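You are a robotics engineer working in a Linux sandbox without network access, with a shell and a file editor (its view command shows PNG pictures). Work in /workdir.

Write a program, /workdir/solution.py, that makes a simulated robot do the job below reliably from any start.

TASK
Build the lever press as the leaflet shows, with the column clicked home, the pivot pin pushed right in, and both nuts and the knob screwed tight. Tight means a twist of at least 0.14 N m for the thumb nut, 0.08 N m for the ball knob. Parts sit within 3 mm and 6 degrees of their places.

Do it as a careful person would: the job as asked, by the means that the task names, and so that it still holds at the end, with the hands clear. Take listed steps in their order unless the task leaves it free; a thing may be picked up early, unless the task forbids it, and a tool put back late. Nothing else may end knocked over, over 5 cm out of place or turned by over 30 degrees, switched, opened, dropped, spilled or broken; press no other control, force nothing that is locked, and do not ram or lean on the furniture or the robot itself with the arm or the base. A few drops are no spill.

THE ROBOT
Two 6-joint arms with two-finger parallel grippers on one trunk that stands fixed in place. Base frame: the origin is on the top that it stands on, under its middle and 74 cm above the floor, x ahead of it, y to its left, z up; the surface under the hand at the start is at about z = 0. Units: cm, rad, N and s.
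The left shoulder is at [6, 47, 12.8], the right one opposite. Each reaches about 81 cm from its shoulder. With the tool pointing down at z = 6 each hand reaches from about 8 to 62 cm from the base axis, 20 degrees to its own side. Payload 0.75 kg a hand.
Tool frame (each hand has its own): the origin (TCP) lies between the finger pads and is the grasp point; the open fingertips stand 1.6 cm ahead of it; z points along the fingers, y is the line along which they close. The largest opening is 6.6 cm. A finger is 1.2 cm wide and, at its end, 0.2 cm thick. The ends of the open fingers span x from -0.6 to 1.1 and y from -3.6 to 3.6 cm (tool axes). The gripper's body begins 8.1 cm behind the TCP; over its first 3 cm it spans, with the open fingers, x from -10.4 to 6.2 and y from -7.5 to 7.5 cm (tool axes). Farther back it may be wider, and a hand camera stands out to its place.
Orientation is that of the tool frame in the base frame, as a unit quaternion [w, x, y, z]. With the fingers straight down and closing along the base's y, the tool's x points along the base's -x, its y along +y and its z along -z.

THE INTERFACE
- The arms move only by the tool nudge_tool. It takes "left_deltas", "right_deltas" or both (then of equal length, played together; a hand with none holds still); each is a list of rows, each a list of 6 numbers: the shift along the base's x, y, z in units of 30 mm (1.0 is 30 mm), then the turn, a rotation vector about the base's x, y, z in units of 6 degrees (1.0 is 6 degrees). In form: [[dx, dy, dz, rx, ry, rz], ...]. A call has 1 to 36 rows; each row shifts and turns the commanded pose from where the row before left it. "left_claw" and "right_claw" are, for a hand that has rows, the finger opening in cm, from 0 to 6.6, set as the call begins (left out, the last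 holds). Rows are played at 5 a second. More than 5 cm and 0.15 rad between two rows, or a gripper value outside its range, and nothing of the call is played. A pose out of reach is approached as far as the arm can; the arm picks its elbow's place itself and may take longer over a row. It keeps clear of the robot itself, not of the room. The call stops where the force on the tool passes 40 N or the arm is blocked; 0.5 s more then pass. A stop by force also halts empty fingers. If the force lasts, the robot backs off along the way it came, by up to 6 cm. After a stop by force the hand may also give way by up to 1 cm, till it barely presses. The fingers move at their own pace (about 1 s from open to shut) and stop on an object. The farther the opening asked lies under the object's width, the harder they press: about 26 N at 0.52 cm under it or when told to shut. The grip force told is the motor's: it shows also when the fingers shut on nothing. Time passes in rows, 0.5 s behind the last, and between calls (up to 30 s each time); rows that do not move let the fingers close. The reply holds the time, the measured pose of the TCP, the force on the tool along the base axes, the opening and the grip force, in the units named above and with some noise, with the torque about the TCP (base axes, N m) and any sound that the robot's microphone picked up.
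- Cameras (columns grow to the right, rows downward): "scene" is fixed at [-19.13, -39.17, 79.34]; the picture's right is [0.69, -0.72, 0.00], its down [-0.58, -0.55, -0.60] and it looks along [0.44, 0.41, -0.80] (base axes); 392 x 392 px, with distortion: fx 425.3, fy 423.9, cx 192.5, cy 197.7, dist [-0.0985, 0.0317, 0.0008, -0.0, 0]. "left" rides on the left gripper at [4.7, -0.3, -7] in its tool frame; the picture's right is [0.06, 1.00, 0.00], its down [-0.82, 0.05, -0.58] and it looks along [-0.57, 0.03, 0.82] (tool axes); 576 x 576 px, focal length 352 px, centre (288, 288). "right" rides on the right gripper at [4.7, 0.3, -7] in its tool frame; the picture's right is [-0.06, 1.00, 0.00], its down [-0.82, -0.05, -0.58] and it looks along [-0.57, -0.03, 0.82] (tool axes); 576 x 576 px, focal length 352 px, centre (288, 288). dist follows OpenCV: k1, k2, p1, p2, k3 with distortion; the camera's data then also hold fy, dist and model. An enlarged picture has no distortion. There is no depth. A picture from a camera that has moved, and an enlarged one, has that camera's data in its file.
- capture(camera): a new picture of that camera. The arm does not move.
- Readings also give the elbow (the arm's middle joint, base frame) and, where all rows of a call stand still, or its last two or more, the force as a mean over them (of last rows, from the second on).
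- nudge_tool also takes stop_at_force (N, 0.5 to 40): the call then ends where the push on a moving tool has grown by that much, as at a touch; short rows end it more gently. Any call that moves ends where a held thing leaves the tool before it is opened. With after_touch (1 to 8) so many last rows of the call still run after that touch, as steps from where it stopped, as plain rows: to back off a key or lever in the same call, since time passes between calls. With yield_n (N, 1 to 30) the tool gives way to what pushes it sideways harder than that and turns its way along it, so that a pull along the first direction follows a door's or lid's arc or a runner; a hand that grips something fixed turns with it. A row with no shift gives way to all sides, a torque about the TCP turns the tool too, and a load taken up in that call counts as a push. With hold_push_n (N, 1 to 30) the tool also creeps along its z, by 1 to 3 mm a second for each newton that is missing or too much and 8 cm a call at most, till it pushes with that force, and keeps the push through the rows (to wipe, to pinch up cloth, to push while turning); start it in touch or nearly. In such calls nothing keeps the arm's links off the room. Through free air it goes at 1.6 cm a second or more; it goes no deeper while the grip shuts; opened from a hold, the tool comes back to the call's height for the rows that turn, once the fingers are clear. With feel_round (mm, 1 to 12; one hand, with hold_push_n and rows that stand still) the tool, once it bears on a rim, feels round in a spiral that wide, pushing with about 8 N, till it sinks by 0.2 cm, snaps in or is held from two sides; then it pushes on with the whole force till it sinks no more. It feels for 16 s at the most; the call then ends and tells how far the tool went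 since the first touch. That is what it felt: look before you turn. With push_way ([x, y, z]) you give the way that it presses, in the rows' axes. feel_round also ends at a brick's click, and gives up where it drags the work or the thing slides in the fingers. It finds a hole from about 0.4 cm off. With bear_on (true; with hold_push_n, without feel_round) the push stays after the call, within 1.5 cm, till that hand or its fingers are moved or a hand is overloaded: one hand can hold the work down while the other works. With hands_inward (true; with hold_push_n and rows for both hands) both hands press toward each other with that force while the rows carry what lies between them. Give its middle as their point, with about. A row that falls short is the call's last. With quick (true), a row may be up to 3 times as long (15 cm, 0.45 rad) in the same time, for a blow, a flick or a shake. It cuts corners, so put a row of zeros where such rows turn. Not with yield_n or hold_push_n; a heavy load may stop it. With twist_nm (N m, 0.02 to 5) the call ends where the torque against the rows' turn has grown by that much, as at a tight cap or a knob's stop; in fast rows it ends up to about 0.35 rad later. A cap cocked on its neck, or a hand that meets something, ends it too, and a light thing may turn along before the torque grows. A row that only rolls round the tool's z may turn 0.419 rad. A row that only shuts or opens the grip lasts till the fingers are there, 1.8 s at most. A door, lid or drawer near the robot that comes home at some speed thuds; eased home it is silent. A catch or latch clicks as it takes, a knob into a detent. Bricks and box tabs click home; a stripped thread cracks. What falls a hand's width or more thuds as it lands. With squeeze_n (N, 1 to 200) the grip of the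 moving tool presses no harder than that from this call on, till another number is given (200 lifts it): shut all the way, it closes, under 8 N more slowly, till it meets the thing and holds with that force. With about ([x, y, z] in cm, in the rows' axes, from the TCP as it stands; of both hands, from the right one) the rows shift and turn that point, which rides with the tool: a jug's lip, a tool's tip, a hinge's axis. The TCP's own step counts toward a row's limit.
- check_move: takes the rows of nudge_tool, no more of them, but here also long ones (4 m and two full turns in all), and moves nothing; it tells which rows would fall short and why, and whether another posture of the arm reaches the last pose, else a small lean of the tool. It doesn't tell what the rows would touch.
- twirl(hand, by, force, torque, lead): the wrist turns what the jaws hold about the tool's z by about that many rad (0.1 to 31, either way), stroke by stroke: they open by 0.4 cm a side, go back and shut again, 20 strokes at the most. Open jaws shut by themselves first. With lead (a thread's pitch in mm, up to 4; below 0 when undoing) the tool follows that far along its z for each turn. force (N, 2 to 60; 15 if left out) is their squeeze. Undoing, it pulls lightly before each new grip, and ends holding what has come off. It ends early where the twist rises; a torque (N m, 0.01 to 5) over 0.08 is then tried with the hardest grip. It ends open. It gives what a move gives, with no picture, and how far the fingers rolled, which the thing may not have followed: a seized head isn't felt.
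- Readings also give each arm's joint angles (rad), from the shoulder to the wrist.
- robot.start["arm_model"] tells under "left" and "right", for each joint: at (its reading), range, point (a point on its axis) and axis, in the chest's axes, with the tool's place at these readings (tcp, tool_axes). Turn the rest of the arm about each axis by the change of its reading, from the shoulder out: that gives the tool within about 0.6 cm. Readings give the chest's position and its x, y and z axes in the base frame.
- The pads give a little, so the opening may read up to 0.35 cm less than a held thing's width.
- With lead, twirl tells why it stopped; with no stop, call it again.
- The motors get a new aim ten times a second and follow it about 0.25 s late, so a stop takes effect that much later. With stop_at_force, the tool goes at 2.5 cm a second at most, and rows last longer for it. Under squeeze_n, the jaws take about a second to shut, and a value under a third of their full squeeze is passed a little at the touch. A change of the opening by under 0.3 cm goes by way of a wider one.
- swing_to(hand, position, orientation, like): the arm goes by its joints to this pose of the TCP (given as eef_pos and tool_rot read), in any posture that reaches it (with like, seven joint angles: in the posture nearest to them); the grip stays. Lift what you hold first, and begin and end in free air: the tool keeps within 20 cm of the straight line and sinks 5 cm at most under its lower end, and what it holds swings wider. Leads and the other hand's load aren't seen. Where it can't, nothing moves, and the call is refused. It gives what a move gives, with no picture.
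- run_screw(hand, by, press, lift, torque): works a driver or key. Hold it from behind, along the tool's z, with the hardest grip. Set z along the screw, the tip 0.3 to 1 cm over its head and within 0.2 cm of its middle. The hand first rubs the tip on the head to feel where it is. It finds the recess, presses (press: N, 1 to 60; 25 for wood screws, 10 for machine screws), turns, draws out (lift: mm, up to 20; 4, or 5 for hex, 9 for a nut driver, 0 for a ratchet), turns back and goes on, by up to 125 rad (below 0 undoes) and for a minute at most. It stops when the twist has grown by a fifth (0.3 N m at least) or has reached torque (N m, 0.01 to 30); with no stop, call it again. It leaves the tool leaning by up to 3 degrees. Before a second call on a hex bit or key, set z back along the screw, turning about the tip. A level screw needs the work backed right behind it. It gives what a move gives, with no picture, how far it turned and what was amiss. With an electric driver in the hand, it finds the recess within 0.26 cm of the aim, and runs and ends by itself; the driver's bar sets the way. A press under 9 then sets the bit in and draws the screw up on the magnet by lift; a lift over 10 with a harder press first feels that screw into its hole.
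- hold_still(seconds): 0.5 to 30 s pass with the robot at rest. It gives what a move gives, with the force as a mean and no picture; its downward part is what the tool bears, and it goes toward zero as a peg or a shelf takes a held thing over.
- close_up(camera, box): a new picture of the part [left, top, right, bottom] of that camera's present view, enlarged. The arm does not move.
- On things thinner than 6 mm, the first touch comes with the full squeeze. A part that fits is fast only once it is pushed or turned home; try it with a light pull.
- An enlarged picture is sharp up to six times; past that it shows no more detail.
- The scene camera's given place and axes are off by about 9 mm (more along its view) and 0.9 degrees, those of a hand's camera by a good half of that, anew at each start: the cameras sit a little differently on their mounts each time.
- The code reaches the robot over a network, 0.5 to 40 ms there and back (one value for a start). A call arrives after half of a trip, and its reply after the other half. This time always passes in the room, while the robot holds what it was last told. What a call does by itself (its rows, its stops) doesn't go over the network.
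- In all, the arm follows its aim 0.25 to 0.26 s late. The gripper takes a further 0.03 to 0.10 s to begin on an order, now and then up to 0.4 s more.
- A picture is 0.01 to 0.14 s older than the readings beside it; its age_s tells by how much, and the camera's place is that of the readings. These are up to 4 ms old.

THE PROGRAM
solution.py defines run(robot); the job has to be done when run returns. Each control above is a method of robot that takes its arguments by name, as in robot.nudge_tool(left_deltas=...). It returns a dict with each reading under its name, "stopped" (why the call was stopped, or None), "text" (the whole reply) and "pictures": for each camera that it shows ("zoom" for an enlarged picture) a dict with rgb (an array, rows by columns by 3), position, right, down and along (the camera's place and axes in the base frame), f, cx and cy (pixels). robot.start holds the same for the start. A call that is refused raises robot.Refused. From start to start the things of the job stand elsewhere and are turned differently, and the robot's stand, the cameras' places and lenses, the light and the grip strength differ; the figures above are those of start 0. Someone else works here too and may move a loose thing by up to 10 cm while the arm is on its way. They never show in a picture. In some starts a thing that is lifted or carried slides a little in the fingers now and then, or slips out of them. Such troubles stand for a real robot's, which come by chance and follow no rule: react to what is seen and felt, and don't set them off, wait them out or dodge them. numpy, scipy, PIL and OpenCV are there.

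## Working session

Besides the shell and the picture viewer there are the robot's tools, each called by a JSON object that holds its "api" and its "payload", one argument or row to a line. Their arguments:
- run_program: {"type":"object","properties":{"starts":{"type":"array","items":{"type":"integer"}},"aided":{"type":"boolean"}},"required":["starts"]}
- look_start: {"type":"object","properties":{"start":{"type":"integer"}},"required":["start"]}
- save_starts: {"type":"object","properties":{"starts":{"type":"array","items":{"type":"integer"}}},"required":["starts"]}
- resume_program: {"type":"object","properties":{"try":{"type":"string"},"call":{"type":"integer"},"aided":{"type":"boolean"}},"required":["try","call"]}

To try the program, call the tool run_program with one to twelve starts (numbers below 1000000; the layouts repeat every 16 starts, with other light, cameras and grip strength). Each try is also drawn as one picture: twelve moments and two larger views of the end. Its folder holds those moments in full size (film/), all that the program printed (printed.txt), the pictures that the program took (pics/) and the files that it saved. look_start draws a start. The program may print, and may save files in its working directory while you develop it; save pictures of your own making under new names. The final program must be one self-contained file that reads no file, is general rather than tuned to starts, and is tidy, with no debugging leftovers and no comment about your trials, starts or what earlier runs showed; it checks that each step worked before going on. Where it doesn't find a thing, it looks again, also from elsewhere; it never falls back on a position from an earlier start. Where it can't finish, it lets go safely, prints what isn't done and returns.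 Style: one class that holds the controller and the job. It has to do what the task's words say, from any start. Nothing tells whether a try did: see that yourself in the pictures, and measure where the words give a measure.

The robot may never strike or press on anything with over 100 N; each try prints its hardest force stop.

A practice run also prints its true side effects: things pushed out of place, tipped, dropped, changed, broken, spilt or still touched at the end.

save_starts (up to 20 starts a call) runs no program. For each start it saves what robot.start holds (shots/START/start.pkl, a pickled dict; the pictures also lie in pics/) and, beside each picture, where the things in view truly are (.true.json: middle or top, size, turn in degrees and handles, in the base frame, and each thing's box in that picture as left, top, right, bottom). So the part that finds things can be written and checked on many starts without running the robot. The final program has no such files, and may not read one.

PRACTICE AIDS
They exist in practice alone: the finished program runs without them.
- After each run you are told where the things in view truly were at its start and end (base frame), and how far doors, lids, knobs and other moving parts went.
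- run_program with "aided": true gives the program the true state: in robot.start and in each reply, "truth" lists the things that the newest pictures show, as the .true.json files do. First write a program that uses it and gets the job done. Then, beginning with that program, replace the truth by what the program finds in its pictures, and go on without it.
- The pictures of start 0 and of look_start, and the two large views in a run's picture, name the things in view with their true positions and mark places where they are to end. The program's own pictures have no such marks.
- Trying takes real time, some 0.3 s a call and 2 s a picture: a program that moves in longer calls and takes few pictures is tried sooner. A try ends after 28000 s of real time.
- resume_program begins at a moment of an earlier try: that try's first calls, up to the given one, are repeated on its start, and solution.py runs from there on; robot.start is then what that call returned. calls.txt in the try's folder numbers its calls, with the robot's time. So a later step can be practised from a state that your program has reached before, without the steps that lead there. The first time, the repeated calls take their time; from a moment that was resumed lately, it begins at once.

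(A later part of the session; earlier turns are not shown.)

```bash
cd /workdir && cat src/b_kit.py && cat dev/off.py && cat dev/ed.py
```

```text
# ---------------------------------------------------------------- the kit

def bore(x, y, radius, low, high, chamfer):
    """A round hole with a chamfered mouth."""
    return [lathe(x, y, (low, radius), (high - chamfer, radius)),
            lathe(x, y, (high - chamfer, radius), (high, radius + chamfer))]


def pocket(x, a, b, low, high, chamfer):
    """A rectangular hole with a chamfered mouth."""
    return [square(x, 0, (low, a, b), (high - chamfer, a, b)),
            square(x, 0, (high - chamfer, a, b), (high, a + chamfer, b + chamfer))]


def pin_hole(x, z, half):
    """A hole along y, chamfered at both ends."""
    return [crosswise(x, z, (0.1 - half, 0.415), (half - 0.1, 0.415)),
            *(crosswise(x, z, (s * (half - 0.1), 0.415), (s * half, 0.515)) for s in (-1, 1))]


SHAPES = {
    "base": make_shape(
        [block(0, 0, 9.5, 4.8, 0, 1.4, 0.3), block(-6, 0, 2.2, 2.2, 1.25, 3.8, 0.13), block(6.45, 0, 0.8, 3.6, 1.3, 2.75, 0.1),
         *(lathe(0.5, y, (1.2, 0.29), (3.6, 0.29), (3.7, 0.2)) for y in (-3.2, 3.2))],
        pocket(-6, 1.22, 1.22, 1.4, 3.8, 0.16) + pocket(6.45, 0.27, 2.83, 1.4, 2.75, 0.13), 0.25),
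    "plate": make_shape([block(0, 0, 2, 4.4, 0, 1)],
                        pocket(0, 1.13, 1.83, 0, 1, 0.1) + bore(0, -3.2, 0.34, 0, 1, 0.1) + bore(0, 3.2, 0.34, 0, 1, 0.1)),
    "nut": make_shape([lathe(0, 0, (0.4, 1.1), (1.3, 1.1), (1.4, 1.06)), lathe(0, 0, (0, 0.7), (0.4, 0.7))],
                      bore(0, 0, 0.34, 0, 1.4, 0.08)),
    "nest": make_shape([square(0, 0, (0, 1.04, 1.74), (0.06, 1.1, 1.8), (1.17, 1.1, 1.8)), block(0, 0, 1.1, 1.8, 1.23, 2.33)],
                       pocket(0, 0.34, 1.35, 1.2, 2.33, 0.06)),
    "guard": make_shape([square(0, 0, (0, 0.24, 2.8), (5.6, 0.24, 2.8), (6, 0.24, 2.4))]),
    "column": make_shape([square(0, 0, (0, 1.15, 1.15), (0.05, 1.2, 1.2), (9, 1.2, 1.2)),
                          square(0, 0, (9, 0.8, 0.8), (11.08, 0.8, 0.8), (11.23, 0.66, 0.66))]),
    "head": make_shape(
        [block(3.25, 0, 5.05, 1.7, 0, 2.4, 0.08), block(2.7, 0, 1.1, 0.635, 2.4, 6.8),
         *(block(2.7, y, 1.1, 0.3825, 2.3, 8.8, 0.1) for y in (-1.0175, 1.0175))],
        [block(0, 0, 0.825, 0.825, 0, 2.4)] + bore(6.5, 0, 0.925, 0, 2.4, 0.12) + pin_hole(2.7, 7.6, 1.4), 0.2),
    "bush": make_shape([lathe(0, 0, (0, 0.83), (0.07, 0.9), (2.4, 0.9)), lathe(0, 0, (2.4, 1.3), (3.2, 1.3)),
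                        lathe(0, 0, (3.2, 0.645), (3.7, 0.645))], bore(0, 0, 0.54, 0, 3.7, 0.08)),
    "spring": make_shape([lathe(0, 0, (0.21, 0.98), (1.99, 0.98))], [lathe(0, 0, (0.21, 0.745), (1.99, 0.745))]),
    "ram": make_shape([lathe(0, 0, (0, 0.4), (0.1, 0.5), (8.6, 0.5)), lathe(0, 0, (8.6, 1.1), (9.6, 1.1))]),
    "lever": make_shape(
        [slab([(-2.2, 0), (-1.23, 0), (-1.13, 0.1), (-1.13, 2), (-2.2, 2)], 0.6), block(0, 0, 1.13, 0.6, 0.4, 2),
         slab([(1.13, 0.1), (1.23, 0), (5.3, 0), (10.8, 1.1), (10.8, 2), (1.13, 2)], 0.6),
         lathe(9.95, 0, (2, 0.39), (3.1, 0.39), (3.2, 0.3))], pin_hole(0, 1.2, 0.6)),
    "pin": make_shape([lathe(0, 0, (-1.8, 1), (0, 1), sides=6)[:, [0, 2, 1]],
                       crosswise(0, 0, (0, 0.4), (2.88, 0.4), (3.1, 0.25))]),
    "knob": make_shape([lathe(0, 0, *((1.22 + 1.5 * np.sin(a), 1.5 * np.cos(a)) for a in np.linspace(-0.95, 1.45, 9)), sides=16)],
                       ball=(1.22 * Z, 1.47)),
    "holder": make_shape([block(-2.6, 0, 2.2, 3.6, 0, 3), block(2.2, 0, 2.6, 3.6, 0, 1.58)],
                         [lathe(-2.6, 0, (0.4, 0.65), (3, 0.65)), block(2.6, 0, 0.4, 2.97, 0.4, 1.58)], 0.25),
    "leaflet": make_shape([slab([(-9.65, 0.2), (4.5, 26.5), (4.8, 26.35), (-9.35, 0.05)], 21)], spacing=0.5, berth=1.5),
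}
SHAPES["spring"].corners = lathe(0, 0, (0, 1), (2.2, 1))  # It rests on its wire ends, beyond the rims that show.


def grip(point, across, width, tilt=0, blind=(0, 0)):
    """Where the pads meet a part, the line along which they close, the tool's best tilt about that line
    in degrees, and the tilts at which the part would hide itself from the hand's camera."""
    return Bag(point=np.array(point, float), across=across, width=width, tilt=tilt, blind=blind)


def kind(colour, turns, grips=(), host=None, places=(), depth=0.0, way=-Z, camera=None, hover=0.35, lead=frame(), falls=()):
    """A part: its turns of symmetry (0 if round), its places on its host, how deep and which way it goes in,
    the side of the host from which that is best watched, how far out and how far askew it is lined up,
    and the sides on which it can come to lie when it falls."""
    spins = [turn(Z * angle) for angle in np.linspace(0, 2 * PI, turns or 24, endpoint=False)]
    return Bag(colour=colour, turns=turns, spins=spins, grips=grips, host=host, places=[frame(p) for p in places],
               depth=depth, way=way, camera=camera, hover=hover, lead=lead, rests=[-Z, *falls])


def slant(degrees):
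    """The way down as a part sees it when it has tipped by that much about its y."""
    return rot(-Y * degrees * DEG) @ -Z


def cocked(degrees, shift):
    """The lever raised by that much about the rear edge of the fork's floor, and shifted along itself."""
    return frame((-1.1, 0, 0.4), rot(-Y * degrees * DEG)) @ frame((1.1 + shift, 0, -0.4))


KINDS = {
    "base": kind("green", 1, [grip((-6, 0, 2.3), X, 4.4)]),
    "plate": kind("dark", 2, [grip((0, 0, 0.8), X, 4), grip((1.565, 0, 0.8), X, 0.87)], "base", [(0.5, 0, 1.4)], 2.3),
    "nut": kind("steel", 0, [grip((0, 0, z), X, 2.2) for z in (1.1, 0.5)], "plate", [(0, -3.2, 1), (0, 3.2, 1)], 1.3,
                falls=[X, Z]),
    "nest": kind("yellow", 2, [grip((0, 0, z), *side) for z in (1.95, 1.15) for side in ((X, 2.2), (Y, 3.6))],
                 "plate", [(0, 0, 0)], 1.0, hover=1.6, falls=[X, Y, Z]),
    "guard": kind("yellow", 2, [grip((0, 0, 5), X, 0.5), grip((0, 0, 4.8), Y, 5.6), grip((0.45, 0, 3.4), Y, 5.6),
                                grip((0.45, 0, 3), Z, 6)], "base", [(6.45, 0, 1.4)], 1.4, falls=[X]),
    "column": kind("steel", 4, [grip((0, 0, 10.4), X, 1.6), grip((0, 0, 5.5), X, 2.4)], "base", [(-6, 0, 1.4)], 2.4,
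                   camera=-X, falls=[X]),
    "head": kind("green", 1, [grip((2.7, 0, 7.4), Y, 2.8), grip((2.7, 0, 4.2), X, 2.2), grip((2.7, 0, 3.4), Y, 2.8)],
                 "column", [(0, 0, 9)], 2.25, camera=-X, falls=[Y, -Y, slant(125), slant(-118)]),
    "bush": kind("yellow", 0, [grip((0, 0, 3.1), X, 2.6), grip((0, 0, 2.7), X, 2.6), grip((0, 0, 1), X, 1.8)],
                 "head", [(6.5, 0, 0)], 2.4, camera=X, falls=[slant(80.3), Z]),
    "spring": kind("blue", 0, [grip((0, 0, z), X, 2) for z in (1.4, 1.1)], "head", [(6.5, 0, 3.2)], 0.65, camera=X,
                   falls=[X]),
    "ram": kind("steel", 0, [grip((0, 0, 9.2), X, 2.2, -8, (0, 50)), grip((0, 0, 6.6), X, 1, -8, (0, 50))],
                "head", [(6.5, 0, -3.2)], 6.9, camera=X, hover=2.05, falls=[slant(86)]),
    "lever": kind("red", 1, [grip((3.5, 0, 1.2), Y, 1.2, 4), grip((5.9, 0, 1.03), Z, 1.95, 90)], "head", [(2.7, 0, 6.4)], 2.0,
                  camera=-X, lead=frame(0.2 * Z) @ cocked(6, -0.45), falls=[Y, -Y]),
    "pin": kind("steel", 1, [grip((0, -1.1, 0.05), X, 2, 15), grip((0, 0.65, 0), Y, 4.9)], "head", [(2.7, -1.4, 7.6)], 3.1,
                way=Y, camera=-Y, falls=[-Y]),
    "knob": kind("dark", 0, [grip((0, 0, 1.25), X, 2.9)], "lever", [(9.95, 0, 2)], 1.2, camera=X, falls=[X]),
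    "holder": kind("wood", 1),
    "leaflet": kind("steel", 1),
}
PLAINEST_FIRST = "base leaflet head lever holder spring nest bush knob plate column pin nut ram guard".split()
TWISTS = {"nut": 0.14, "knob": 0.08}
THREAD = 12 * PI
# The gap that a seated part may seem to leave. It is wider where a click or the twist already tells that it is home.
SEATED = dict.fromkeys(KINDS, 0.16) | {"nut": 0.25, "column": 0.25, "knob": 0.8}
IN_HOLDER = {"ram": frame((-2.6, 0, 0.4)), "guard": frame((2.6, 0, 0.4))}


def resting(shape, down, yaw, place):
    """The pose of a shape that lies on the table with its middle over that place."""
    axes = rot(Z * yaw) @ (rot(X * PI) if down[2] > 0.99 else rot(swing(down, -Z)))
    return frame([*(place[:2] - (axes @ shape.middle)[:2]), -(shape.corners @ axes[2]).min()], axes)


def leanings(turns):
    """Ways down, about 20 degrees apart, for a part that leans on something."""
    return [rot(Z * yaw) @ slant(tip) for tip in range(20, 180, 20)
            for yaw in (np.arange(0, 2 * PI / turns, 0.4 / np.sin(tip * DEG)) if turns else [0])]
import os,sys,glob,pickle,time
os.environ['OMP_NUM_THREADS']=os.environ['OPENBLAS_NUM_THREADS']='1'
sys.path.insert(0,'/workdir/dev')
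from sheet import sheet,gam,dec
SRC=''.join(open(f).read() for f in sorted(glob.glob('/workdir/src/*.py')))+'\n'+open('/workdir/dev/tr.py').read()
open('/workdir/tmp/all.py','w').write(SRC);exec(compile(SRC,'/workdir/tmp/all.py','exec'))
np.set_printoptions(precision=2,suppress=True,linewidth=200)
def offline(s):
    D=pickle.load(open(f'/workdir/data/sv/{s}.pkl','rb'))
    R=Bag(Refused=KeyError,start=pickle.load(open(f'/workdir/shots/{s%16}/start.pkl','rb')));b=PressBuilder(R);V=[]
    for d in D:
        R.capture=lambda camera:dict(text='',pictures={camera:dec(d['pic'])})
        b.read(d['st']);V.append(b.look(b.arms[d['h']=='right']))
    return b,V,all_truth(D)
def err(t,T,G):
    e=min((twist_of(inv(p)@G@t.pose) for n,p in T if n==t.name),key=lambda e:norm(e[:2]),default=np.full(6,np.nan))
    return norm(e[:2]),wrap(e[5],2*PI/t.kind.turns)/DEG if t.kind.turns else 0
def solved(s):
    b,V,T=offline(s);it=iter(V);b.look=lambda a:next(it);b.drive=b.aim_at=lambda *a,**k:None;b.survey();return b,V,T
def ck(run,tag):
    import __main__;cwd=os.getcwd();os.chdir('/workdir/tmp');exec(open('/workdir/dev/common.py').read(),vars(__main__));os.chdir(cwd)
    b=__main__.Dev(Bag(start=None,Refused=KeyError),run,tag);b.allowed=b.set_claw=lambda *a,**k:True;return b
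def looks(run):
    import json
    d=glob.glob(f'/workdir/runs/{run}*')[0];L=[]
    with open(d+'/looks.pkl','rb') as f:
        while True:
            try: L.append(pickle.load(f))
            except EOFError: break
    F=sorted((f for f in glob.glob(d+'/pics/*.png') if not os.path.basename(f).startswith('000')),key=lambda f:int(os.path.basename(f).split('_')[0]))
    for l,f in zip(L,F): l['f']=f;assert l['h'] in f
    return d,L
def relook(b,l):
    import json
    p=json.load(open(l['f'][:-3]+'json'));p['rgb']=cv2.imread(l['f'])[...,::-1].copy();old=b.robot
    b.robot=Bag(capture=lambda camera:dict(text='',pictures={camera:p}));b.read(l['st']);v=PressBuilder.look(b,b.arms[l['h']=='right']);b.robot=old;v.n=l['n'];return v
def resurvey(run,note=None):
    d,L=looks(run);b=PressBuilder(Bag(start=pickle.load(open(d+'/start.pkl','rb')),Refused=KeyError));it=iter(L);V=[]
    def look(a): V.append(relook(b,next(it)));return V[-1]
    b.look=look;b.drive=b.aim_at=lambda *a,**k:None;b.allowed=b.set_claw=lambda *a,**k:True
    if note: b.note=note
    b.survey();return b,V,all_truth(L[:len(V)]+[b.robot.start])
def reexamine(run,tag,name,ns,at,note=True):
    b=ck(run,tag);d,L=looks(run);t=next((a.load for a in b.arms if a.load),b.named[name])
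    for a in b.arms: a.load=None
    t.pose,t.lost,t.host=resting(t.shape,-Z,0,np.array([*at,0.])),True,None;V=[relook(b,l) for l in L if l['n'] in ns]
    b.note=lambda *a:print(*a) if isinstance(a[0],str) and note else None;b.views_of=lambda *a:V
    f=b.examine(t,[b.named['base'],b.named['holder']]);t.pose,t.lost=f.pose,False;return b,t,f
def tryplan(b,t):
    try: p=b.plan(t);return p.arm.name,round(p.cost,1),p.hold.rank,p.hold.tilt,p.stop is not None and p.stop[:3,2:].T.ravel()
    except Setback as e: return 'NONE'
def sub(f,a,b,n=1):
    f=f if '/' in f else __import__('glob').glob(f'/workdir/src/{f}*')[0]
    s=open(f).read(); assert s.count(a)>=1,(f,a); assert n==0 or s.count(a)==1,('many',f,a); open(f,'w').write(s.replace(a,b))
def meth(f,name,new):
    """replace a whole method/function"""
    import re
    f=__import__('glob').glob(f'/workdir/src/{f}*')[0];s=open(f).read()
    m=re.search(r'^( *)def '+name+r'\(.*\n(?:(?:\1 +.*)?\n)*',s,re.M);assert m,name
    old=m.group(0);tail=old[len(old.rstrip('\n')):]
    open(f,'w').write(s[:m.start()]+(new.strip('\n')+tail if new else '')+s[m.end():])
```

```bash
cd /workdir && cat src/g_plan.py && cat src/h_steps.py
```

```text
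    # ------------------------------------------------------------ choosing grips

    def grips(self, thing):
        """Each arm with each hold on a thing, the best first. Weight that hangs off the pads would turn it in them."""
        found, weight = [], thing.shape.core.mean(0)
        for hold in holds(thing.name):
            overhang = abs(np.cross(carry(hold.pose, weight) - PAD, hold.pose[:3, :3] @ thing.pose[2, :3])[1])
            cost = 0.7 * hold.rank + 0.04 * hold.askew + 0.6 * overhang + 0.7 * thing.tried.count((hold.rank, hold.tilt))
            found += [Bag(arm=arm, hold=hold, cost=cost, turns=[]) for arm in self.arms]
        return sorted(found, key=lambda grip: grip.cost)

    def sidestep(self, thing, pose):
        """The shift that draws a thing away from an arm's shoulder, close to which it can't be lifted straight."""
        offsets = np.vstack([carry(pose, thing.shape.skin) - arm.shoulder for arm in self.arms]) * [1, 1, 0]
        nearest = offsets[np.argmin(norm(offsets, axis=1))]
        return unit(nearest) * np.clip(13 - norm(nearest), 0, 2.5)

    def stance(self, arm, thing, hold, pose, retreat=None, camera=None, banks=(0,)):
        """The best of the like turns in which a thing at that pose can be held, with room to come and go."""
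        options, obstacles = [], self.scenery(thing)
        retreat = 3 * Z + self.sidestep(thing, pose) if retreat is None else retreat
        for spin, bank in [(spin, bank) for spin in thing.kind.spins for bank in banks]:
            tool = pose @ spin @ inv(hold.pose) @ pivot(X * bank)
            if tool[2, 2] < 0.1 and off_table(tool, hold.opening):
                tools = [tool, frame(retreat) @ tool, frame(retreat + 2 * Z) @ tool, tool @ frame(-4 * Z)]
                joints = np.array([joints_for(arm, each) for each in tools])
                if in_range(joints):
                    aside = 0 if camera is None else 2 * (1 - tool[:3, 0] @ camera)
                    options.append(Bag(cost=strain(joints) + 0.03 * joints[0, 5] ** 2 + aside + 3 * abs(tool[2, 1]),
                                       pose=tool @ hold.pose, tools=tools))
        best = Bag(cost=np.inf)
        for option in sorted(options, key=lambda o: o.cost):
            if option.cost >= best.cost:
                break
            hands = [hand_bodies(tool, hold.opening - 0.1) for tool in option.tools]
            fingers = gaps([body for hand in hands for body in hand[:2]], obstacles).min()
            palm = gaps([body for hand in hands for body in hand[2:]], obstacles + [(TABLE, frame())]).min()
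            option.cost += max(1.2 - fingers, 0) * 2 + max(2 - palm, 0) * 2
            if fingers > 0 and palm > 0.5 and option.cost < best.cost:
                if gaps(hands[0], self.feet(), 10.0).min() < 9:
                    option.cost += self.squeeze(arm, option.tools, hold.opening)
                best = option if option.cost < best.cost else best
        return best

    def squeeze(self, arm, tools, opening):
        """The cost of tool poses so near the arm's foot that the robot barely allows them, or not at all."""
        if not arm.load and abs(arm.claw - opening) > 0.3:
            self.set_claw(arm, opening)
        inward = unit((arm.shoulder - tools[0][:3, 3]) * [1, 1, 0])
        over = joint_line(arm.goal, drawn_in(arm, tools[-1], 24, 70), 5)
        for cost, margin in ((np.inf, -0.3 * Z), (3, 0.6 * (inward - Z))):
            if not self.allowed(arm, over + [joints_for(arm, frame(margin) @ tool) for tool in tools[::-1]], alone=True):
                return cost
        return 0

    def grips_at(self, thing, pose, among, bound=np.inf, count=12, **demands):
        """The best of the grips that also serve at this pose, each with the turn that it needs there."""
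        found = []
        for grip in among:
            if grip.cost < bound:
                stance = self.stance(grip.arm, thing, grip.hold, pose, **demands)
                if grip.cost + stance.cost < bound:
                    found.append(Bag(arm=grip.arm, hold=grip.hold, cost=grip.cost + stance.cost,
                                     turns=[*grip.turns, inv(pose) @ stance.pose]))
                    found = sorted(found, key=lambda each: each.cost)[:count]
                    bound = found[-1].cost if len(found) == count else bound
        return found

    def fitting(self, thing, among, bound=np.inf, count=6):
        """The best of the grips with which a part can be put in its place, with that place in the hand's view."""
        host, entry, fit = self.named[thing.kind.host], thing.kind, []
        axes, mouth = host.pose[:3, :3], np.maximum(entry.way, 0) * entry.depth + 2 * entry.way
        for grip in among:
            arm, hold = grip.arm, grip.hold
            pixel = project(arm.lens, carry(inv(arm.mount) @ hold.pose, mouth))
            if (abs(pixel / arm.lens.size - 0.5) < 0.42).all() and (thing.name not in TWISTS or hold.tilt == hold.rank == 0):
                fit.append(Bag(arm=arm, hold=hold, turns=grip.turns,
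                               cost=grip.cost + 2 * hold.rank + 0.04 * hold.askew + (hold.askew / 25) ** 2))
        return self.grips_at(thing, host.pose @ thing.seat @ entry.lead, sorted(fit, key=lambda grip: grip.cost), bound, count,
                             retreat=-axes @ entry.way * (entry.depth + entry.hover),
                             camera=None if entry.camera is None else axes @ entry.camera)

    def awkwardness(self, pose):
        """How hard the press would be to build with its base at that pose."""
        base, before, total = self.named["base"], [thing.pose for thing in self.things], 0.0
        base.pose = pose
        for thing in self.parts:
            own = min(self.arms, key=lambda arm: norm(thing.pose[:3, 3] - arm.shoulder))
            thing.pose = self.named[thing.kind.host].pose @ thing.seat
            grips = [grip for grip in self.grips(thing) if grip.hold.askew < 50]
            for grip in grips:
                grip.cost += (grip.arm is not own) * (9 if thing.name in IN_HOLDER else 2)
            cost = 0.3 * norm(thing.pose[:3, 3] - own.shoulder)
            total += min([cost] + [found.cost for found in self.fitting(thing, grips, cost, 1)]) ** 2 / 8
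        for thing, old in zip(self.things, before):
            thing.pose = old
        return total

    def base_route(self):
        """Free steps that slide the base to where the press is easier to build; none if it stands well enough."""
        base = self.named["base"]
        obstacles = self.scenery(base)
        need = np.minimum(gaps([(base.shape, base.pose)], obstacles), 1.8) - 0.1
        best = Bag(cost=self.awkwardness(base.pose) - 3, cell=(0, 0, 0), route=[])
        border, met = [best], {best.cell}
        for _ in range(6):
            here = min(border, key=lambda node: node.cost, default=best)
            border = [node for node in border if node is not here]
            for move in np.vstack([np.eye(3), -np.eye(3)]):
                x, y, yaw = cell = tuple(here.cell + move)
                pose = frame((3 * x, 3 * y, 0)) @ base.pose @ turn(Z * 0.3 * yaw)
                if cell not in met and (gaps([(base.shape, pose)], obstacles) > need).all():
                    border.append(Bag(cost=self.awkwardness(pose) + 0.7 * len(here.route), cell=cell, route=[*here.route, pose]))
                met.add(cell)
            best = min([best, *border], key=lambda node: node.cost)
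            if all(node.cost > best.cost + 2 for node in border):
                break
        return best.route

    def clearings(self, thing, down):
        """Poses in which a thing can lie on a free spot with that side down, each with a cost.
        Spots with room round them and between the arms come first."""
        shape, obstacles, spots = thing.shape, self.scenery(thing), []
        radius = norm(carry(resting(shape, down, 0, 0 * Z), shape.corners)[:, :2], axis=1).max()
        disc = make_shape([lathe(0, 0, (0.5, radius), (8, radius), sides=12)], spacing=0.6)
        places = [np.array([x, y, 0.0]) for x in range(8, 42, 3) for y in range(-33, 34, 3)]
        rooms = [gaps([(disc, frame(place))], obstacles).min() for place in places]
        costs = [max(norm(place - arm.shoulder) for arm in self.arms) - 3 * room for place, room in zip(places, rooms)]
        for k in np.argsort(costs):
            if rooms[k] > 0.8 and all(norm(places[k] - other) > 5 + 0.2 * len(spots) for other in spots):
                spots.append(places[k])
        turns = thing.kind.turns if abs(down[2]) > 0.99 else 1
        return [(0.4 * rank, resting(shape, down, yaw, spot)) for rank, spot in enumerate(spots)
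                for yaw in (np.arange(0, 2 * PI / turns, PI / 6) if turns else [0])]

    def relay(self, thing, rest, takes, onward, best):
        """Improves on a plan, if it can, by laying the thing down where one of the onward grips can take it up."""
        detour = (8 if thing.name in IN_HOLDER else 2) + 8 * thing.stops.count(rest)
        if rest > 0:
            detour += 12 if any(0 in grip.hold.lies for grip in onward) else 30
        for extra, stop in self.clearings(thing, thing.kind.rests[rest]) if takes and onward and detour < best.cost else []:
            for second in self.grips_at(thing, stop, onward, best.cost - detour - extra - takes[0].cost, 1):
                for best in self.grips_at(thing, stop, takes, best.cost - detour - extra - second.cost, 1):
                    best.cost, best.stop, best.rest = best.cost + second.cost + detour + extra, stop, rest
        return best

    def plan(self, thing):
        """The best grip for taking a part to its place or, where that serves better, first to a free spot,
        on which it is stood up or at least laid more handily."""
        grips = self.grips(thing)
        for banks in ((0,), (-0.2, 0.2)):
            direct = self.grips_at(thing, thing.pose, self.fitting(thing, grips), count=1, banks=banks)
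            for grip in direct:
                grip.turns.reverse()
            direct += self.fitting(thing, self.grips_at(thing, thing.pose, grips, count=16, banks=banks), count=1)
            best = min(direct, key=lambda grip: grip.cost, default=Bag(cost=np.inf))
            best.stop = None
            for rest in range(len(thing.kind.rests)):
                if rest == 0 or best.cost > 16 and thing.pose[2, 2] < 0.9:
                    there = [grip for grip in grips if rest in grip.hold.lies]
                    righting = [grip for grip in there if min(grip.hold.lies) < rest]
                    takes = self.grips_at(thing, thing.pose, there, best.cost, 5, banks=banks)
                    best = self.relay(thing, rest, takes, righting or self.fitting(thing, there), best)
            if best.cost < np.inf:
                best.take, best.give = best.turns
                return best
        thing.lost = not thing.host
        raise Impasse(f"there is no grip that takes the {thing.name} to its place")

    # ------------------------------------------------------------ taking and giving

    def grasp(self, thing, plan):
        arm, hold = plan.arm, plan.hold
        reach = plan.take @ inv(hold.pose)
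        self.make_way(arm)
        self.set_claw(arm, hold.opening, 2)
        seen = self.spot(view := self.approach(arm, thing, thing.pose @ reach @ frame(-5 * Z)), thing)
        if seen is not None:
            self.glide(arm, seen @ reach @ frame(-4 * Z))
            self.glide(arm, seen @ reach @ frame(-2 * Z), 0.5)
            seen = self.follow(view := self.look(arm), thing, seen)
        if seen is not None:
            self.settle(arm, seen @ reach @ frame(-2 * Z), within=(0.1, 0.15))
            self.glide(arm, seen @ reach, 0.4, free=False)
            seen = self.follow(view := self.look(arm), thing, seen)
        if seen is None:
            raise self.lose(view, thing)
        self.note("took", (arm.tool - seen @ reach)[:3, 3], arm.opening)
        if norm((arm.tool - seen @ reach)[:3, 3]) > 0.7 or not self.pinch(arm, hold.width - 0.1):
            thing.lost = not thing.host
            raise Setback(f"the fingers missed the {thing.name}")
        miss = twist_of(frame(-PAD) @ inv(arm.tool) @ seen @ reach @ frame(PAD))
        arm.hold = arm.grasp = frame(PAD) @ step(miss * [1, 0, 1, 0, 1, 0]) @ frame(-PAD) @ hold.pose
        arm.load, thing.pose, thing.host, thing.worked = thing, None, None, False

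    def lift(self, arm, toppled):
        """Raises the load until it hangs free, even if it swings down, and looks how it lies in the fingers."""
        longest = norm(carry(arm.hold, arm.load.shape.corners) - PAD, axis=1).max()
        aside = self.sidestep(arm.load, arm.tool @ arm.hold)
        if norm(aside) > 0.3:
            self.glide(arm, frame(aside + 0.6 * Z) @ arm.tool, 0.5, free=False)
        self.glide(arm, frame(max(4.5, toppled * (longest + 1 - arm.tool[2, 3])) * Z) @ arm.tool)
        self.check_hold(self.look(arm))

    def enter(self, thing, plan):
        """Lines the load up with its place and starts it in. Gives the load's pose once it is home."""
        arm, host, depth = plan.arm, self.named[thing.kind.host], thing.kind.depth
        out, tip, hover = -host.pose[:3, :3] @ thing.kind.way, np.maximum(thing.kind.way, 0) * depth, thing.kind.hover
        seat, thing.gap, thing.turned = thing.seat @ thing.kind.lead @ plan.give, np.inf, 0.0

        def over(seen, gap):
            return frame(out * (depth + gap)) @ seen @ seat @ inv(arm.hold)

        for _ in range(5):
            view = self.approach(arm, host, over(host.pose, hover + 1.65))
            self.check_hold(view)
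            slid = twist_of(frame(-PAD) @ arm.hold @ inv(plan.hold.pose) @ frame(PAD))
            limits = (0.3, 0.5, 0.08) if thing.name in TWISTS else (1.5, 1.5, 0.5) if thing.name in IN_HOLDER else (0.6, 0.55, 0.25)
            if (abs(slid[::2]) > limits).any() and len(thing.tried) < 5:
                raise Setback(f"the {thing.name} has slid in the fingers")
            seen = self.spot(view, host)
            if seen is None:
                raise self.lose(view, host)
            thing.near = True
            self.glide(arm, over(seen, hover + 1.45))
            self.glide(arm, over(seen, hover + 0.15), 0.4)
            view = self.look(arm)
            self.check_hold(view)
            seen = self.follow(view, host, seen)
            if seen is None:
                continue
            home = seen @ seat
            self.settle(arm, over(seen, hover), carry(arm.hold, tip), (0.045, 0.15), out)
            self.note("settled", carry(arm.tool @ arm.hold, tip) - carry(home, tip), self.true(thing))
            started, hold, arm.exit = over(seen, -0.7), arm.hold, out * (depth + hover + 0.15)
            self.glide(arm, started, 0.25, free=False)
            for sway in (2.5, 4):
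                self.note("entered", carry(arm.tool @ arm.hold, tip) - carry(home, tip), self.true(thing))
                if (arm.tool - started)[:3, 3] @ out > 0.4:
< truncated lines 241-268 >
...stop)
                    stance.cost += extra
                    best = stance if stance.cost < best.cost else best
            if best.pose is not None:
                return frame(-0.3 * Z) @ best.pose
        raise Setback(f"there is nowhere to put the {thing.name} down")

    def put_down(self, arm, *stops):
        thing = arm.load
        for _ in range(3):
            pose, hold = self.refuge(arm, *stops), arm.hold
            self.travel(arm, frame(3 * Z) @ pose @ inv(hold))
            self.check_hold(self.look(arm))
            if norm(rotvec(inv(hold) @ arm.hold)) < 0.1:
                hold = arm.hold
                break
        thing.near = False
        self.glide(arm, frame(1.2 * Z) @ pose @ inv(hold), 0.5)
        self.glide(arm, frame(-0.3 * Z) @ pose @ inv(hold), 0.3, free=False)
        self.let_go(arm)
        thing.pose = pose
        if self.spot(view := self.look(arm), thing) is None:
            raise self.lose(view, thing)

    # ------------------------------------------------------------ the steps of the job

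    def screw(self, arm, thing, home):
        """Runs the load down its thread in long strokes, then feels its way on until it is well tight,
        or tight and the pads begin to slip round it."""
        width, tight, tool = arm.opening, TWISTS[thing.name] + 0.105, frame(0.3 * Z * (thing.turned == 0)) @ home
        limit, firm, peak = thing.turned + 60, 0, Bag(twist=0.0)
        while firm < 2:
            if thing.turned > limit:
                raise Setback(f"the {thing.name} does not take on its thread")
            if arm.side * arm.goal[5] > 2.79:
                tool, peak = home, Bag(twist=0.0)
                self.set_claw(arm, width + 1.0, 2)
                self.spin(arm, tool, -2.8)
                arm.bias[:5] += 0.4 * np.clip(arm.goal - arm.joints, -0.01, 0.01)[:5]
                if not self.pinch(arm, width, 2):
                    raise Setback(f"the fingers did not close on the {thing.name} again")
            roll = arm.side * arm.goal[5]
            stride = min(max(THREAD - 2 - thing.turned, 0.06 if peak.twist > 0.6 * tight else 0.2), 2.8 - roll)
            twist, thing.turned = self.spin(arm, tool, roll + stride), thing.turned + stride
            if twist > 0.1:
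                self.note("@", round(thing.turned, 2), round(twist, 2), (arm.tool - home)[:3, 3], arm.opening, self.true(thing))
            if thing.turned > THREAD - 0.6:
                firm, peak = (firm + 1) * (twist > tight), max(peak, Bag(twist=twist, tool=arm.tool), key=lambda p: p.twist)
                if peak.twist > tight - 0.06 and norm((arm.tool - peak.tool)[:2, 3]) > 0.2:
                    break

    def seat(self, arm, thing, home):
        """Lets the load go home a stretch at a time, wiggling it on where it sticks. Gives how far it stays out."""
        way, pushes = self.named[thing.kind.host].pose[:3, :3] @ thing.kind.way, [5, 8, 11]
        left = (home - arm.tool)[:3, 3] @ way
        while left > 0.12 and pushes:
            aim = left - 1.7 if left > 1.8 else -0.3
            self.glide(arm, frame(-aim * way) @ home, 0.4, free=False)
            left = (home - arm.tool)[:3, 3] @ way
            self.note("left", (arm.tool - home)[:3, 3], self.true(thing))
            if left > max(aim + 0.45, 0.12):
                self.wiggle(arm, frame(-max(left - 0.4, 0) * way) @ home, way, pushes.pop(0))
                hold, left = arm.hold, (home - arm.tool)[:3, 3] @ way
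                self.check_hold(self.look(arm))
                if norm(rotvec(inv(hold) @ arm.hold)) > 0.1:
                    raise Setback(f"the {thing.name} has turned in the fingers")
                self.note("wiggled", (arm.tool - home)[:3, 3], self.true(thing))
            elif aim < 0:
                break
        return left

    def click(self, arm, home):
        """Presses the column down, harder each time, until its catch is heard."""
        for push in (6, 10, 15, 20):
            if not self.clicked:
                self.wiggle(arm, frame(-0.2 * Z) @ home, -Z, push)

    def hook(self, arm, thing, home):
        """Lowers the lever tail first behind its place, draws it on until its notch catches on the fork,
        and lays it flat while bearing down on it."""
        tool = home @ cocked(18, -0.45) @ inv(arm.hold)
        self.glide(arm, frame(0.5 * Z) @ tool, 0.3, free=False)
        self.note("cocked", self.true(thing))
        if self.seat(arm, thing, tool) > 0.4:
            raise Setback("the lever sticks in the fork")
        for angle, shift, press in ((16, 0.3, 0.4), (8, 0.3, 0.35), (3, 0.25, 0.3), (0, 0.15, 0.25)):
            self.glide(arm, frame(-press * Z) @ home @ cocked(angle, shift) @ inv(arm.hold), 0.15, free=False)
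            self.check_hold(self.look(arm))
            self.note("hook", twist_of(inv(home) @ arm.tool @ arm.hold)[::2] * [1, 1, -1 / DEG], self.true(thing))

    def push(self, arm, thing, home):
        """Pushes the pin through the lever by stages. It watches the head meanwhile, which leans when the pin sticks."""
        head, snags = self.named["head"], 0
        way = head.pose[:3, 1]
        aim = thing.gap = (home - arm.tool)[:3, 3] @ way
        while thing.gap > 0.65 and snags < 5:
            if thing.gap - aim > 0.9:
                snags, aim = snags + 1, thing.gap - 0.4
                self.wiggle(arm, frame(-aim * way) @ home, way, min(2 + snags, 6), 2 + 0.4 * snags)
            else:
                aim = max(aim - 1.0, -0.3)
                self.glide(arm, frame(-aim * way) @ home, 0.25, free=False)
            seen = self.spot(self.look(arm), head)
            thing.gap = (home - arm.tool if seen is None else seen @ thing.seat - arm.tool @ arm.hold)[:3, 3] @ way
            self.note("push", np.array([aim, (home - arm.tool)[:3, 3] @ way, thing.gap]), self.true(thing))
        if not self.fast(thing):
            self.named["lever"].done = False
            raise Setback("the pin sticks")

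    def tamp(self, pin):
        """Pushes the pin right home with the closed fingertips. Held between them it would bind."""
        head, plans = self.named["head"], self.fitting(pin, [grip for grip in self.grips(pin) if grip.hold.rank == 0], count=1)
        if not plans:
            raise Impasse("the pin is out of reach")
        arm, hold = plans[0].arm, plans[0].hold
        touch = inv(hold.pose)
        while gaps(finger_bodies(touch, 0.3), [(pin.shape, frame())]) < 0:
            touch = frame(-0.05 * Y) @ touch
        self.note("===== tamp", arm.name, hold.tilt, touch[:3, 3])
        self.make_way(arm)
        self.set_claw(arm, 4.5, 2)
        self.travel(arm, head.pose @ pin.seat @ frame((0, -1.5, 4)) @ touch)
        seen = self.spot(view := self.look(arm), head)
        if seen is None:
            raise self.lose(view, head)
        self.set_claw(arm, 0.3)
        for shift in ((0, -pin.gap - 1.0, 2.5), (0, -pin.gap - 1.0, 0), 0.8 * Y, -0.8 * Y, (0, -1.5, 4)):
            self.glide(arm, seen @ pin.seat @ frame(shift) @ touch, 0.3, free=False)
            self.note("tamp", shift, twist_of(inv(seen @ pin.seat) @ arm.tool @ inv(touch))[:3], self.look(arm) and self.true(pin))
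        pin.worked = True

    def slide_base(self):
        """Slides the base, which is too heavy to lift, to where the arms can best work on it."""
        base, route = self.named["base"], self.base_route()
        grips = self.grips_at(base, base.pose, self.grips(base)) if route else []
        for plan in grips:
            tools = [pose @ plan.turns[0] @ inv(plan.hold.pose) for pose in route]
            if all(in_range(joints_for(plan.arm, tool)) and gaps(hand_bodies(tool, 6), self.scenery(base)).min() > 0.5 for tool in tools):
                arm, plan.take = plan.arm, plan.turns[0]
                self.grasp(base, plan)
                level = frame(0.2 * Z)
                for tool in tools:
                    self.glide(arm, level @ tool, 0.4, free=False)
                lag = np.clip(twist_of(inv(arm.tool) @ tools[-1]), -2, 2) * [1, 1, 0, 0, 0, 1]
                self.glide(arm, level @ tools[-1] @ step(0.8 * lag), 0.4, free=False)
                self.let_go(arm)
                self.note("slid", len(route), (base.pose - route[-1])[:3, 3], heading(base.pose @ inv(route[-1])) / DEG)
                base.pose = resting(base.shape, -Z, heading(base.pose), carry(base.pose, base.shape.middle))
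                if self.spot(view := self.look(arm), base) is None:
                    raise self.lose(view, base)
                return

    def fit(self, thing):
        """Takes a part to its place and works it home. Tells if it got there, and not just to a handier spot."""
        host, depth = self.named[thing.kind.host], thing.kind.depth
        started = thing.host is host and (self.fast(thing) or thing.gap < depth - 0.3 and thing.name != "lever")
        plan, toppled = self.plan(thing), thing.pose[2, 2] < 0.9
        arm, way = plan.arm, host.pose[:3, :3] @ thing.kind.way
        self.note("=====", thing.name, arm.name, round(plan.cost, 1), (plan.hold.rank, plan.hold.tilt), plan.stop is not None and plan.stop[:3, 2:].T.ravel(), started)
        thing.tried.append((plan.hold.rank, plan.hold.tilt))
        self.grasp(thing, plan)
        if started:
            home, arm.exit = frame(thing.gap * way) @ arm.tool @ arm.hold, -way * (depth + thing.kind.hover + 0.15)
        else:
            self.lift(arm, toppled)
            if plan.stop is not None:
                self.put_down(arm, plan.stop)
                thing.tried, thing.stops, thing.lost = thing.tried[:-1], [*thing.stops, plan.rest], toppled
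                return False
            thing.stops = []
            home = self.enter(thing, plan)
        tool = home @ inv(arm.hold)
        if thing.name in TWISTS:
            self.screw(arm, thing, tool)
        elif thing.name == "lever":
            self.hook(arm, thing, home @ inv(thing.kind.lead))
        elif thing.name == "pin":
            self.push(arm, thing, tool)
        elif self.seat(arm, thing, tool) > max(depth - 1.0, 0.35):
            raise Setback(f"the {thing.name} sticks on its way in")
        elif thing.name == "column":
            self.click(arm, tool)
        thing.worked = self.clicked or thing.name != "column"
        self.let_go(arm)
        return True

    def advance(self, thing):
        """Takes a part one move nearer to being fitted, and checks it once it is."""
        pin = self.named["pin"]
        if thing is pin and self.fast(pin) or self.fit(thing):
            if thing is pin:
                self.tamp(pin)
            self.inspect(thing)
            if not thing.done:
                thing.tried += [None] * (thing is pin)
                raise Setback(f"the {thing.name} is not home")
            pin.done &= thing.name != "knob"  # Screwing the knob on may shake the pin back.
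            self.save(thing.name)

    def fast(self, thing):
        """Whether a part may be held by its thread or its catch, so that it must not be pulled."""
        return thing.turned > 3 or thing.name == "column" and self.clicked or thing.name == "pin" and thing.gap < 1.6

    def free_hand(self, arm):
        """After a setback: leaves a part that is fast where it is, puts any other load down, and rises clear."""
        thing, arm.goal, arm.bias = arm.load, arm.joints, np.clip(arm.bias, -0.008, 0.008)
        self.aim_at(arm, arm.joints)
        if thing:
            self.set_claw(arm, 0)
            if arm.opening < 0.15 or arm.exit.any() and self.fast(thing) or thing.name == "base":
                thing.lost = True
                self.let_go(arm)
                thing.pose = resting(thing.shape, -Z, heading(thing.pose), carry(thing.pose, thing.shape.middle))
            else:
                self.glide(arm, frame(arm.exit) @ arm.tool, 0.4, free=False)
                arm.exit = 0 * Z
                self.put_down(arm)
        else:
            self.set_claw(arm, arm.opening + 1.0 * (arm.claw == 0), 2)
            self.glide(arm, arm.tool @ frame(-3 * Z * (arm.tool[2, 3] < 24)), 0.6, free=False)
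            self.rise(arm, 6)

    def recover(self, thing):
        """Frees the hands. After trouble at the press it finds the base afresh and checks the last part that was fitted."""
        base, before, was_near = self.named["base"], self.parts[self.parts.index(thing) - 1], thing.near
        for arm in self.arms:
            self.free_hand(arm)
        base.lost |= any(part.lost and part.near for part in self.parts)
        for missing in (base, self.root(thing), thing):
            self.locate(missing)
        if was_near and before.done and not thing.near:
            self.inspect(before)

    def locate(self, thing):
        """Finds a missing thing: at its place on the press if it had come near that, or else wherever it lies."""
        if thing.lost and thing.near and (thing.gap == np.inf or self.fast(thing)):
            self.inspect(thing)
        if thing.lost:
            thing.host, home = None, thing.pose
            self.seek(thing)
            miss = (inv(home) @ thing.pose)[:3, 3]
            thing.near = thing.near and norm(miss) < 0.6 and thing.pose[2, 2] > 0.99
            if thing.near:
                thing.host, thing.gap = self.named[thing.kind.host], abs(miss @ thing.kind.way)
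            else:
                thing.turned = 0.0

    def build(self):
        """Fits the parts in the leaflet's order, and picks itself up after each setback."""
        base, attempts, surveyed, troubled = self.named["base"], [], False, False
        while (thing := next((part for part in self.parts if not part.done), None)) and attempts.count(thing) < 20:
            attempts.append(thing)
            try:
                if not surveyed:
                    self.survey()
                    surveyed = True
                elif troubled or base.lost or self.root(thing).lost or thing.lost:
                    self.recover(thing)
                    troubled = False
                elif not base.done:
                    base.done = True
                    self.slide_base()
                else:
                    self.advance(thing)
            except self.troubles as why:
                print(f"Setback: {why}.")
                self.note("SETBACK", why)
                attempts, troubled = attempts + [thing] * 4 * isinstance(why, Impasse), True
        self.finish([part.name for part in self.parts if not part.done])

    def finish(self, missing):
        """Lets go, takes both hands clear and says what is left to do."""
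        for action in (self.free_hand, self.park):
            for arm in self.arms:
                try:
                    action(arm)
                except self.troubles as why:
                    print(f"While clearing away, {why}.")
        print(f"Not fitted: {', '.join(missing)}." if missing else "The press is built.")


def run(robot):
    PressBuilder(robot).build()
```

```bash
cd /workdir && cat src/d_arm.py
```

```text
# ---------------------------------------------------------------- the robot's body and kinematics

UPPER, FORE, HAND, CRANK = np.hypot(30, 5.95), 30.0, 19.99, np.arctan2(5.95, 30)
LOWEST = np.array([-2.9, -1.6, 0.62, -2.8, 0.3, -2.95])
HIGHEST = np.array([2.9, 1.15, 2.9, 2.8, 2.12, 2.95])
STRETCHED = 0.85
MIDDLE = np.array([0.9, 0.1, 1.5, 0, 1.5, 0])
PACE = np.array([0.06, 0.05, 0.07, 0.09, 0.09, 0.11])
ARM_SPREAD = np.array([0.008, 0.008, 0.008, 0.04, 0.04, 0.04, *[0.006] * 6, 0.4, 0.25, 0.3, 0.005, 0.005])
MOUNT_SPREAD = np.array([0.3, 0.3, 0.75, 0.006, 0.006, 0.006])
SLACK = np.array([0.06, 0.06, 0.06, 0.003, 0.003, 0.003])
HOLD_SPREAD = np.array([0.1, 0.03, 0.1, 0.012, 0.03, 0.012])
FOLLOW_SPREAD = np.array([0.06, 0.06, 0.06, 0.005, 0.005, 0.008])
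STIFFNESS = np.array([120, 130, 550, 60, 150, 30]) * 145
PAD = np.array([0.3, 0, 1.0])

FINGERS = [make_shape([np.array([(x, s * y, z) for z, xs, ys in [(1.6, (-0.1, 0.89), (0, 0.18)), (-5, (-2.45, 2.26), (0.644, 2.91))]
                                 for x in xs for y in ys])], spacing=0.2) for s in (-1, 1)]
CARRIAGE = make_shape([block(0.2, 0, 3.2, 1.6, -8.2, -5)], spacing=0.4)
PALM = make_shape([block(0, 0, 2.5, 7.6, -10.5, -8.1), block(4.5, 0, 1.9, 2.2, -12, -6.6),
                   block(-6.8, 0, 5, 3.2, -15, -9.5), block(0, 0, 4, 4, -24, -10)], spacing=0.4)
LINK = make_shape([block(0, 0, 4.5, 4.5, -3, 32)], spacing=0.8)
FOOT = make_shape([lathe(0, 0, (0, 11), (1, 11), sides=8) @ rot(Z * PI / 8), lathe(0, 0, (0, 7.6), (17, 7.6), sides=12),
                   block(-10.5, 0, 9, 4, 0, 5.2)], spacing=0.6)
POST = make_shape([lathe(0, 0, (0, 5.6), (4.2, 5.6), (8, 4), (11.5, 3), sides=12),
                   np.vstack([lathe(0, 0, (11, 2.3), sides=8), lathe(-20, 0, (55, 2.5), sides=8)])], spacing=0.5)
TABLE = make_shape([block(27.5, 0, 44.5, 60, -10, 0)], spacing=10)
WORKTOP = Bag(solids=[square(27, 0, (0, 43, 60))])


def links(arm, joints):
    """Frames of the upper arm, the forearm and the tool, and the joints' axes."""
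    waist = rot(Z * arm.side * joints[0])
    upper = frame(arm.shoulder, waist @ rot(Y * (joints[1] + CRANK)))
    fore = frame(carry(upper, Z * UPPER), waist @ rot(Y * (joints[1] + joints[2])))
    rolled = fore[:3, :3] @ rot(Z * arm.side * joints[3])
    hand = rolled @ rot(Y * joints[4]) @ rot(Z * arm.side * joints[5])
    tool = frame(carry(fore, Z * FORE) + hand[:, 2] * HAND, hand)
    axes = [arm.side * Z, waist[:, 1], waist[:, 1], arm.side * rolled[:, 2], rolled[:, 1], arm.side * hand[:, 2]]
    return upper, fore, tool, np.array(axes)


def forward(arm, joints):
    return links(arm, joints)[2]


def jacobian(arm, joints):
    """The tool's twist, in its own axes, for a turn of each joint."""
    _, fore, tool, axes = links(arm, joints)
    pivots = np.array([arm.shoulder] * 2 + [fore[:3, 3]] + [carry(fore, Z * FORE)] * 3)
    return np.hstack([np.cross(axes, tool[:3, 3] - pivots) @ tool[:3, :3], axes @ tool[:3, :3]]).T


def backward(arm, tool):
    """Joint angles for a tool pose, with the elbow up."""
    wrist = carry(tool, -Z * HAND) - arm.shoulder
    bend = np.arccos(np.clip((wrist @ wrist - UPPER ** 2 - FORE ** 2) / (2 * UPPER * FORE), -1, 1))
    waist = np.arctan2(wrist[1], wrist[0])
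    lean = np.arctan2(norm(wrist[:2]), wrist[2]) - np.arctan2(FORE * np.sin(bend), UPPER + FORE * np.cos(bend))
    hand = (rot(Z * waist) @ rot(Y * (lean + bend))).T @ tool[:3, :3]
    return np.array([arm.side * waist, lean - CRANK, bend + CRANK, arm.side * np.arctan2(hand[1, 2], hand[0, 2]),
                     np.arccos(np.clip(hand[2, 2], -1, 1)), arm.side * np.arctan2(hand[2, 1], -hand[2, 0])])


def stand(arm):
    """How the arm's foot is truly shifted and tilted. The errors are joint offsets, joint gains, shift and tilt."""
    return frame(arm.shoulder + arm.errors[12:15], rot([*arm.errors[15:17], 0])) @ frame(-arm.shoulder)


def true_joints(arm, joints):
    return joints + arm.errors[:6] + arm.errors[6:12] * (joints - MIDDLE)


def tool_at(arm, joints):
    """Where the tool truly is at these joint readings."""
    return stand(arm) @ forward(arm, true_joints(arm, joints))


def joints_for(arm, tool):
    """The joint readings that truly bring the tool to this pose."""
    return (backward(arm, inv(stand(arm)) @ tool) - arm.errors[:6] + arm.errors[6:12] * MIDDLE) / (1 + arm.errors[6:12])


def eye_jacobian(arm, joints):
    """The camera's twist, in its own axes, for a change of each error of the arm and of the mount."""
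    turning = adjoint(inv(arm.mount)) @ jacobian(arm, true_joints(arm, joints))
    footing = adjoint(inv(tool_at(arm, joints) @ arm.mount) @ frame(arm.shoulder))[:, :5]
    return np.hstack([turning, turning * (joints - MIDDLE), footing, np.eye(6)])


def in_range(joints):
    return bool(np.all((joints > LOWEST) & (joints < HIGHEST)))


def strain(joints):
    """How near the joints come to their limits, in one posture or several. A stretched elbow counts most."""
    nearness = np.exp((LOWEST - joints) / 0.15) * [1, 1, 5, 1, 1, 1] + np.exp((joints - HIGHEST) / 0.15)
    return nearness.reshape(-1, 6).max(0).sum()


def finger_bodies(tool, opening):
    return [(finger, tool @ frame(Y * side * opening / 2)) for finger, side in zip(FINGERS, (-1, 1))]


def hand_bodies(tool, opening):
    return [*finger_bodies(tool, opening), (PALM, tool),
            *((CARRIAGE, tool @ frame(Y * side * (opening / 2 + 1.6))) for side in (-1, 1))]


def arm_bodies(arm, joints, opening=None):
    tool = tool_at(arm, joints)
    load = [(arm.load.shape, tool @ arm.hold)] if arm.load else []
    return [*hand_bodies(tool, opening or arm.opening), (LINK, links(arm, joints)[1]), *load]


def off_table(tool, opening):
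    """Whether the hand keeps off the table; the fingertips may just touch it."""
    return all(carry(pose, shape.corners)[:, 2].min() > (-0.15 if shape in FINGERS else 0.5)
               for shape, pose in hand_bodies(tool, opening))


def pivot(vector):
    """A turn about the middle of the pads."""
    return frame(PAD, rot(vector)) @ frame(-PAD)


@lru_cache
def holds(name):
    """Ways to hold a part. Each has the part's pose in the tool's frame and tells how the part can rest when held so.
    The last resort is a slanting pinch that stops short, for a part that lies where the hand can't quite get."""
    entry, shape, found = KINDS[name], SHAPES[name], []
    styles = [(tilt, 0) for tilt in (0, 8, -8, 16, -16, *range(30, 181, 10), *range(-30, -180, -10))]
    styles += [(tilt, short) for tilt in (30, -30, 40, -40) for short in (0.35, 0.65)]
    rests = [resting(shape, down, 0, 0 * Z) for down in entry.rests]
    for rank, way in enumerate(entry.grips):
        for across in (way.across, -way.across)[:1 + (entry.turns == 1 or way.point[:2].any())]:
            for tilt, short in styles:
                ahead = rot(across * tilt * DEG) @ (-X if across[2] else -Z)
                tool = frame(way.point - short * unit(ahead * [1, 1, 0]), np.column_stack([np.cross(across, ahead), across, ahead]))
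                tool, opening = tool @ frame(-PAD * [tilt != 0 or name not in TWISTS, 1, 1]), min(way.width + 1.5, 6.6)
                if not way.blind[0] < tilt < way.blind[1] and not overlaps(hand_bodies(tool, way.width + 0.6), shape):
                    lies = {k for k, pose in enumerate(rests) if any(off_table(pose @ spin @ tool, opening) for spin in entry.spins)}
                    found.append(Bag(pose=inv(tool), width=way.width, opening=opening, tilt=tilt, rank=rank + 16 * short,
                                     lies=lies, askew=abs(abs(tilt) - way.tilt if across[2] else tilt - way.tilt)))
    return found


def polar_pose(arm, bearing, reach, height, lean=0, roll=0, bank=0):
    """A tool pose given round the shoulder; the angles are in degrees and the bearing grows toward the other arm."""
    outward = turn(Z * arm.side * bearing * DEG)
    attitude = turn(X * bank * DEG) @ turn(Y * (180 - lean) * DEG) @ turn(Z * arm.side * roll * DEG)
    return frame(arm.shoulder * [1, 1, 0]) @ outward @ frame([reach, 0, height]) @ attitude


def drawn_in(arm, tool, height, reach):
    """Joint angles for the tool raised to that height and drawn within that reach, or nearer if it must be."""
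    outward = (tool[:3, 3] - arm.shoulder) * [1, 1, 0]
    for radius in np.arange(min(reach, norm(outward)), 0, -1.0):
        joints = joints_for(arm, frame(unit(outward) * radius - outward + Z * max(height - tool[2, 3], 0)) @ tool)
        if joints[2] > STRETCHED:
            break
    return np.clip(joints, LOWEST, HIGHEST)


def joint_line(start, end, pace=1.0):
    count = int(np.max(abs(end - start) / PACE) / pace) + 1
    return list(np.linspace(start, end, count + 1)[1:])


def straight_line(arm, start, end, stride=1.2):
    """Joint angles along a straight move of the tool, about `stride` cm apart."""
    change = twist_of(inv(start) @ end)
    count = int(max(norm(change[:3]), 15 * norm(change[3:])) / stride) + 1
    return [joints_for(arm, start @ step(change * (k + 1) / count)) for k in range(count)]


def row_between(start, end):
    return np.array([*(end[:3, 3] - start[:3, 3]) / 3, *rotvec(end @ inv(start)) / (6 * DEG)])


def servo_lead(joints, sense):
    """How far each motor's aim must lie from its joint, against weight and friction, when moving in that sense."""
    reach = UPPER * np.sin(joints[1] + CRANK) + FORE * np.sin(joints[1] + joints[2])
    weight = np.array([0, -0.63 * (reach - 8.5), -7, 0, 0, 0])
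    friction = np.array([2, 4 + 0.28 * reach, 2, 2.5, 3, 1.5])
    return (weight + friction * sense) / 1000
```

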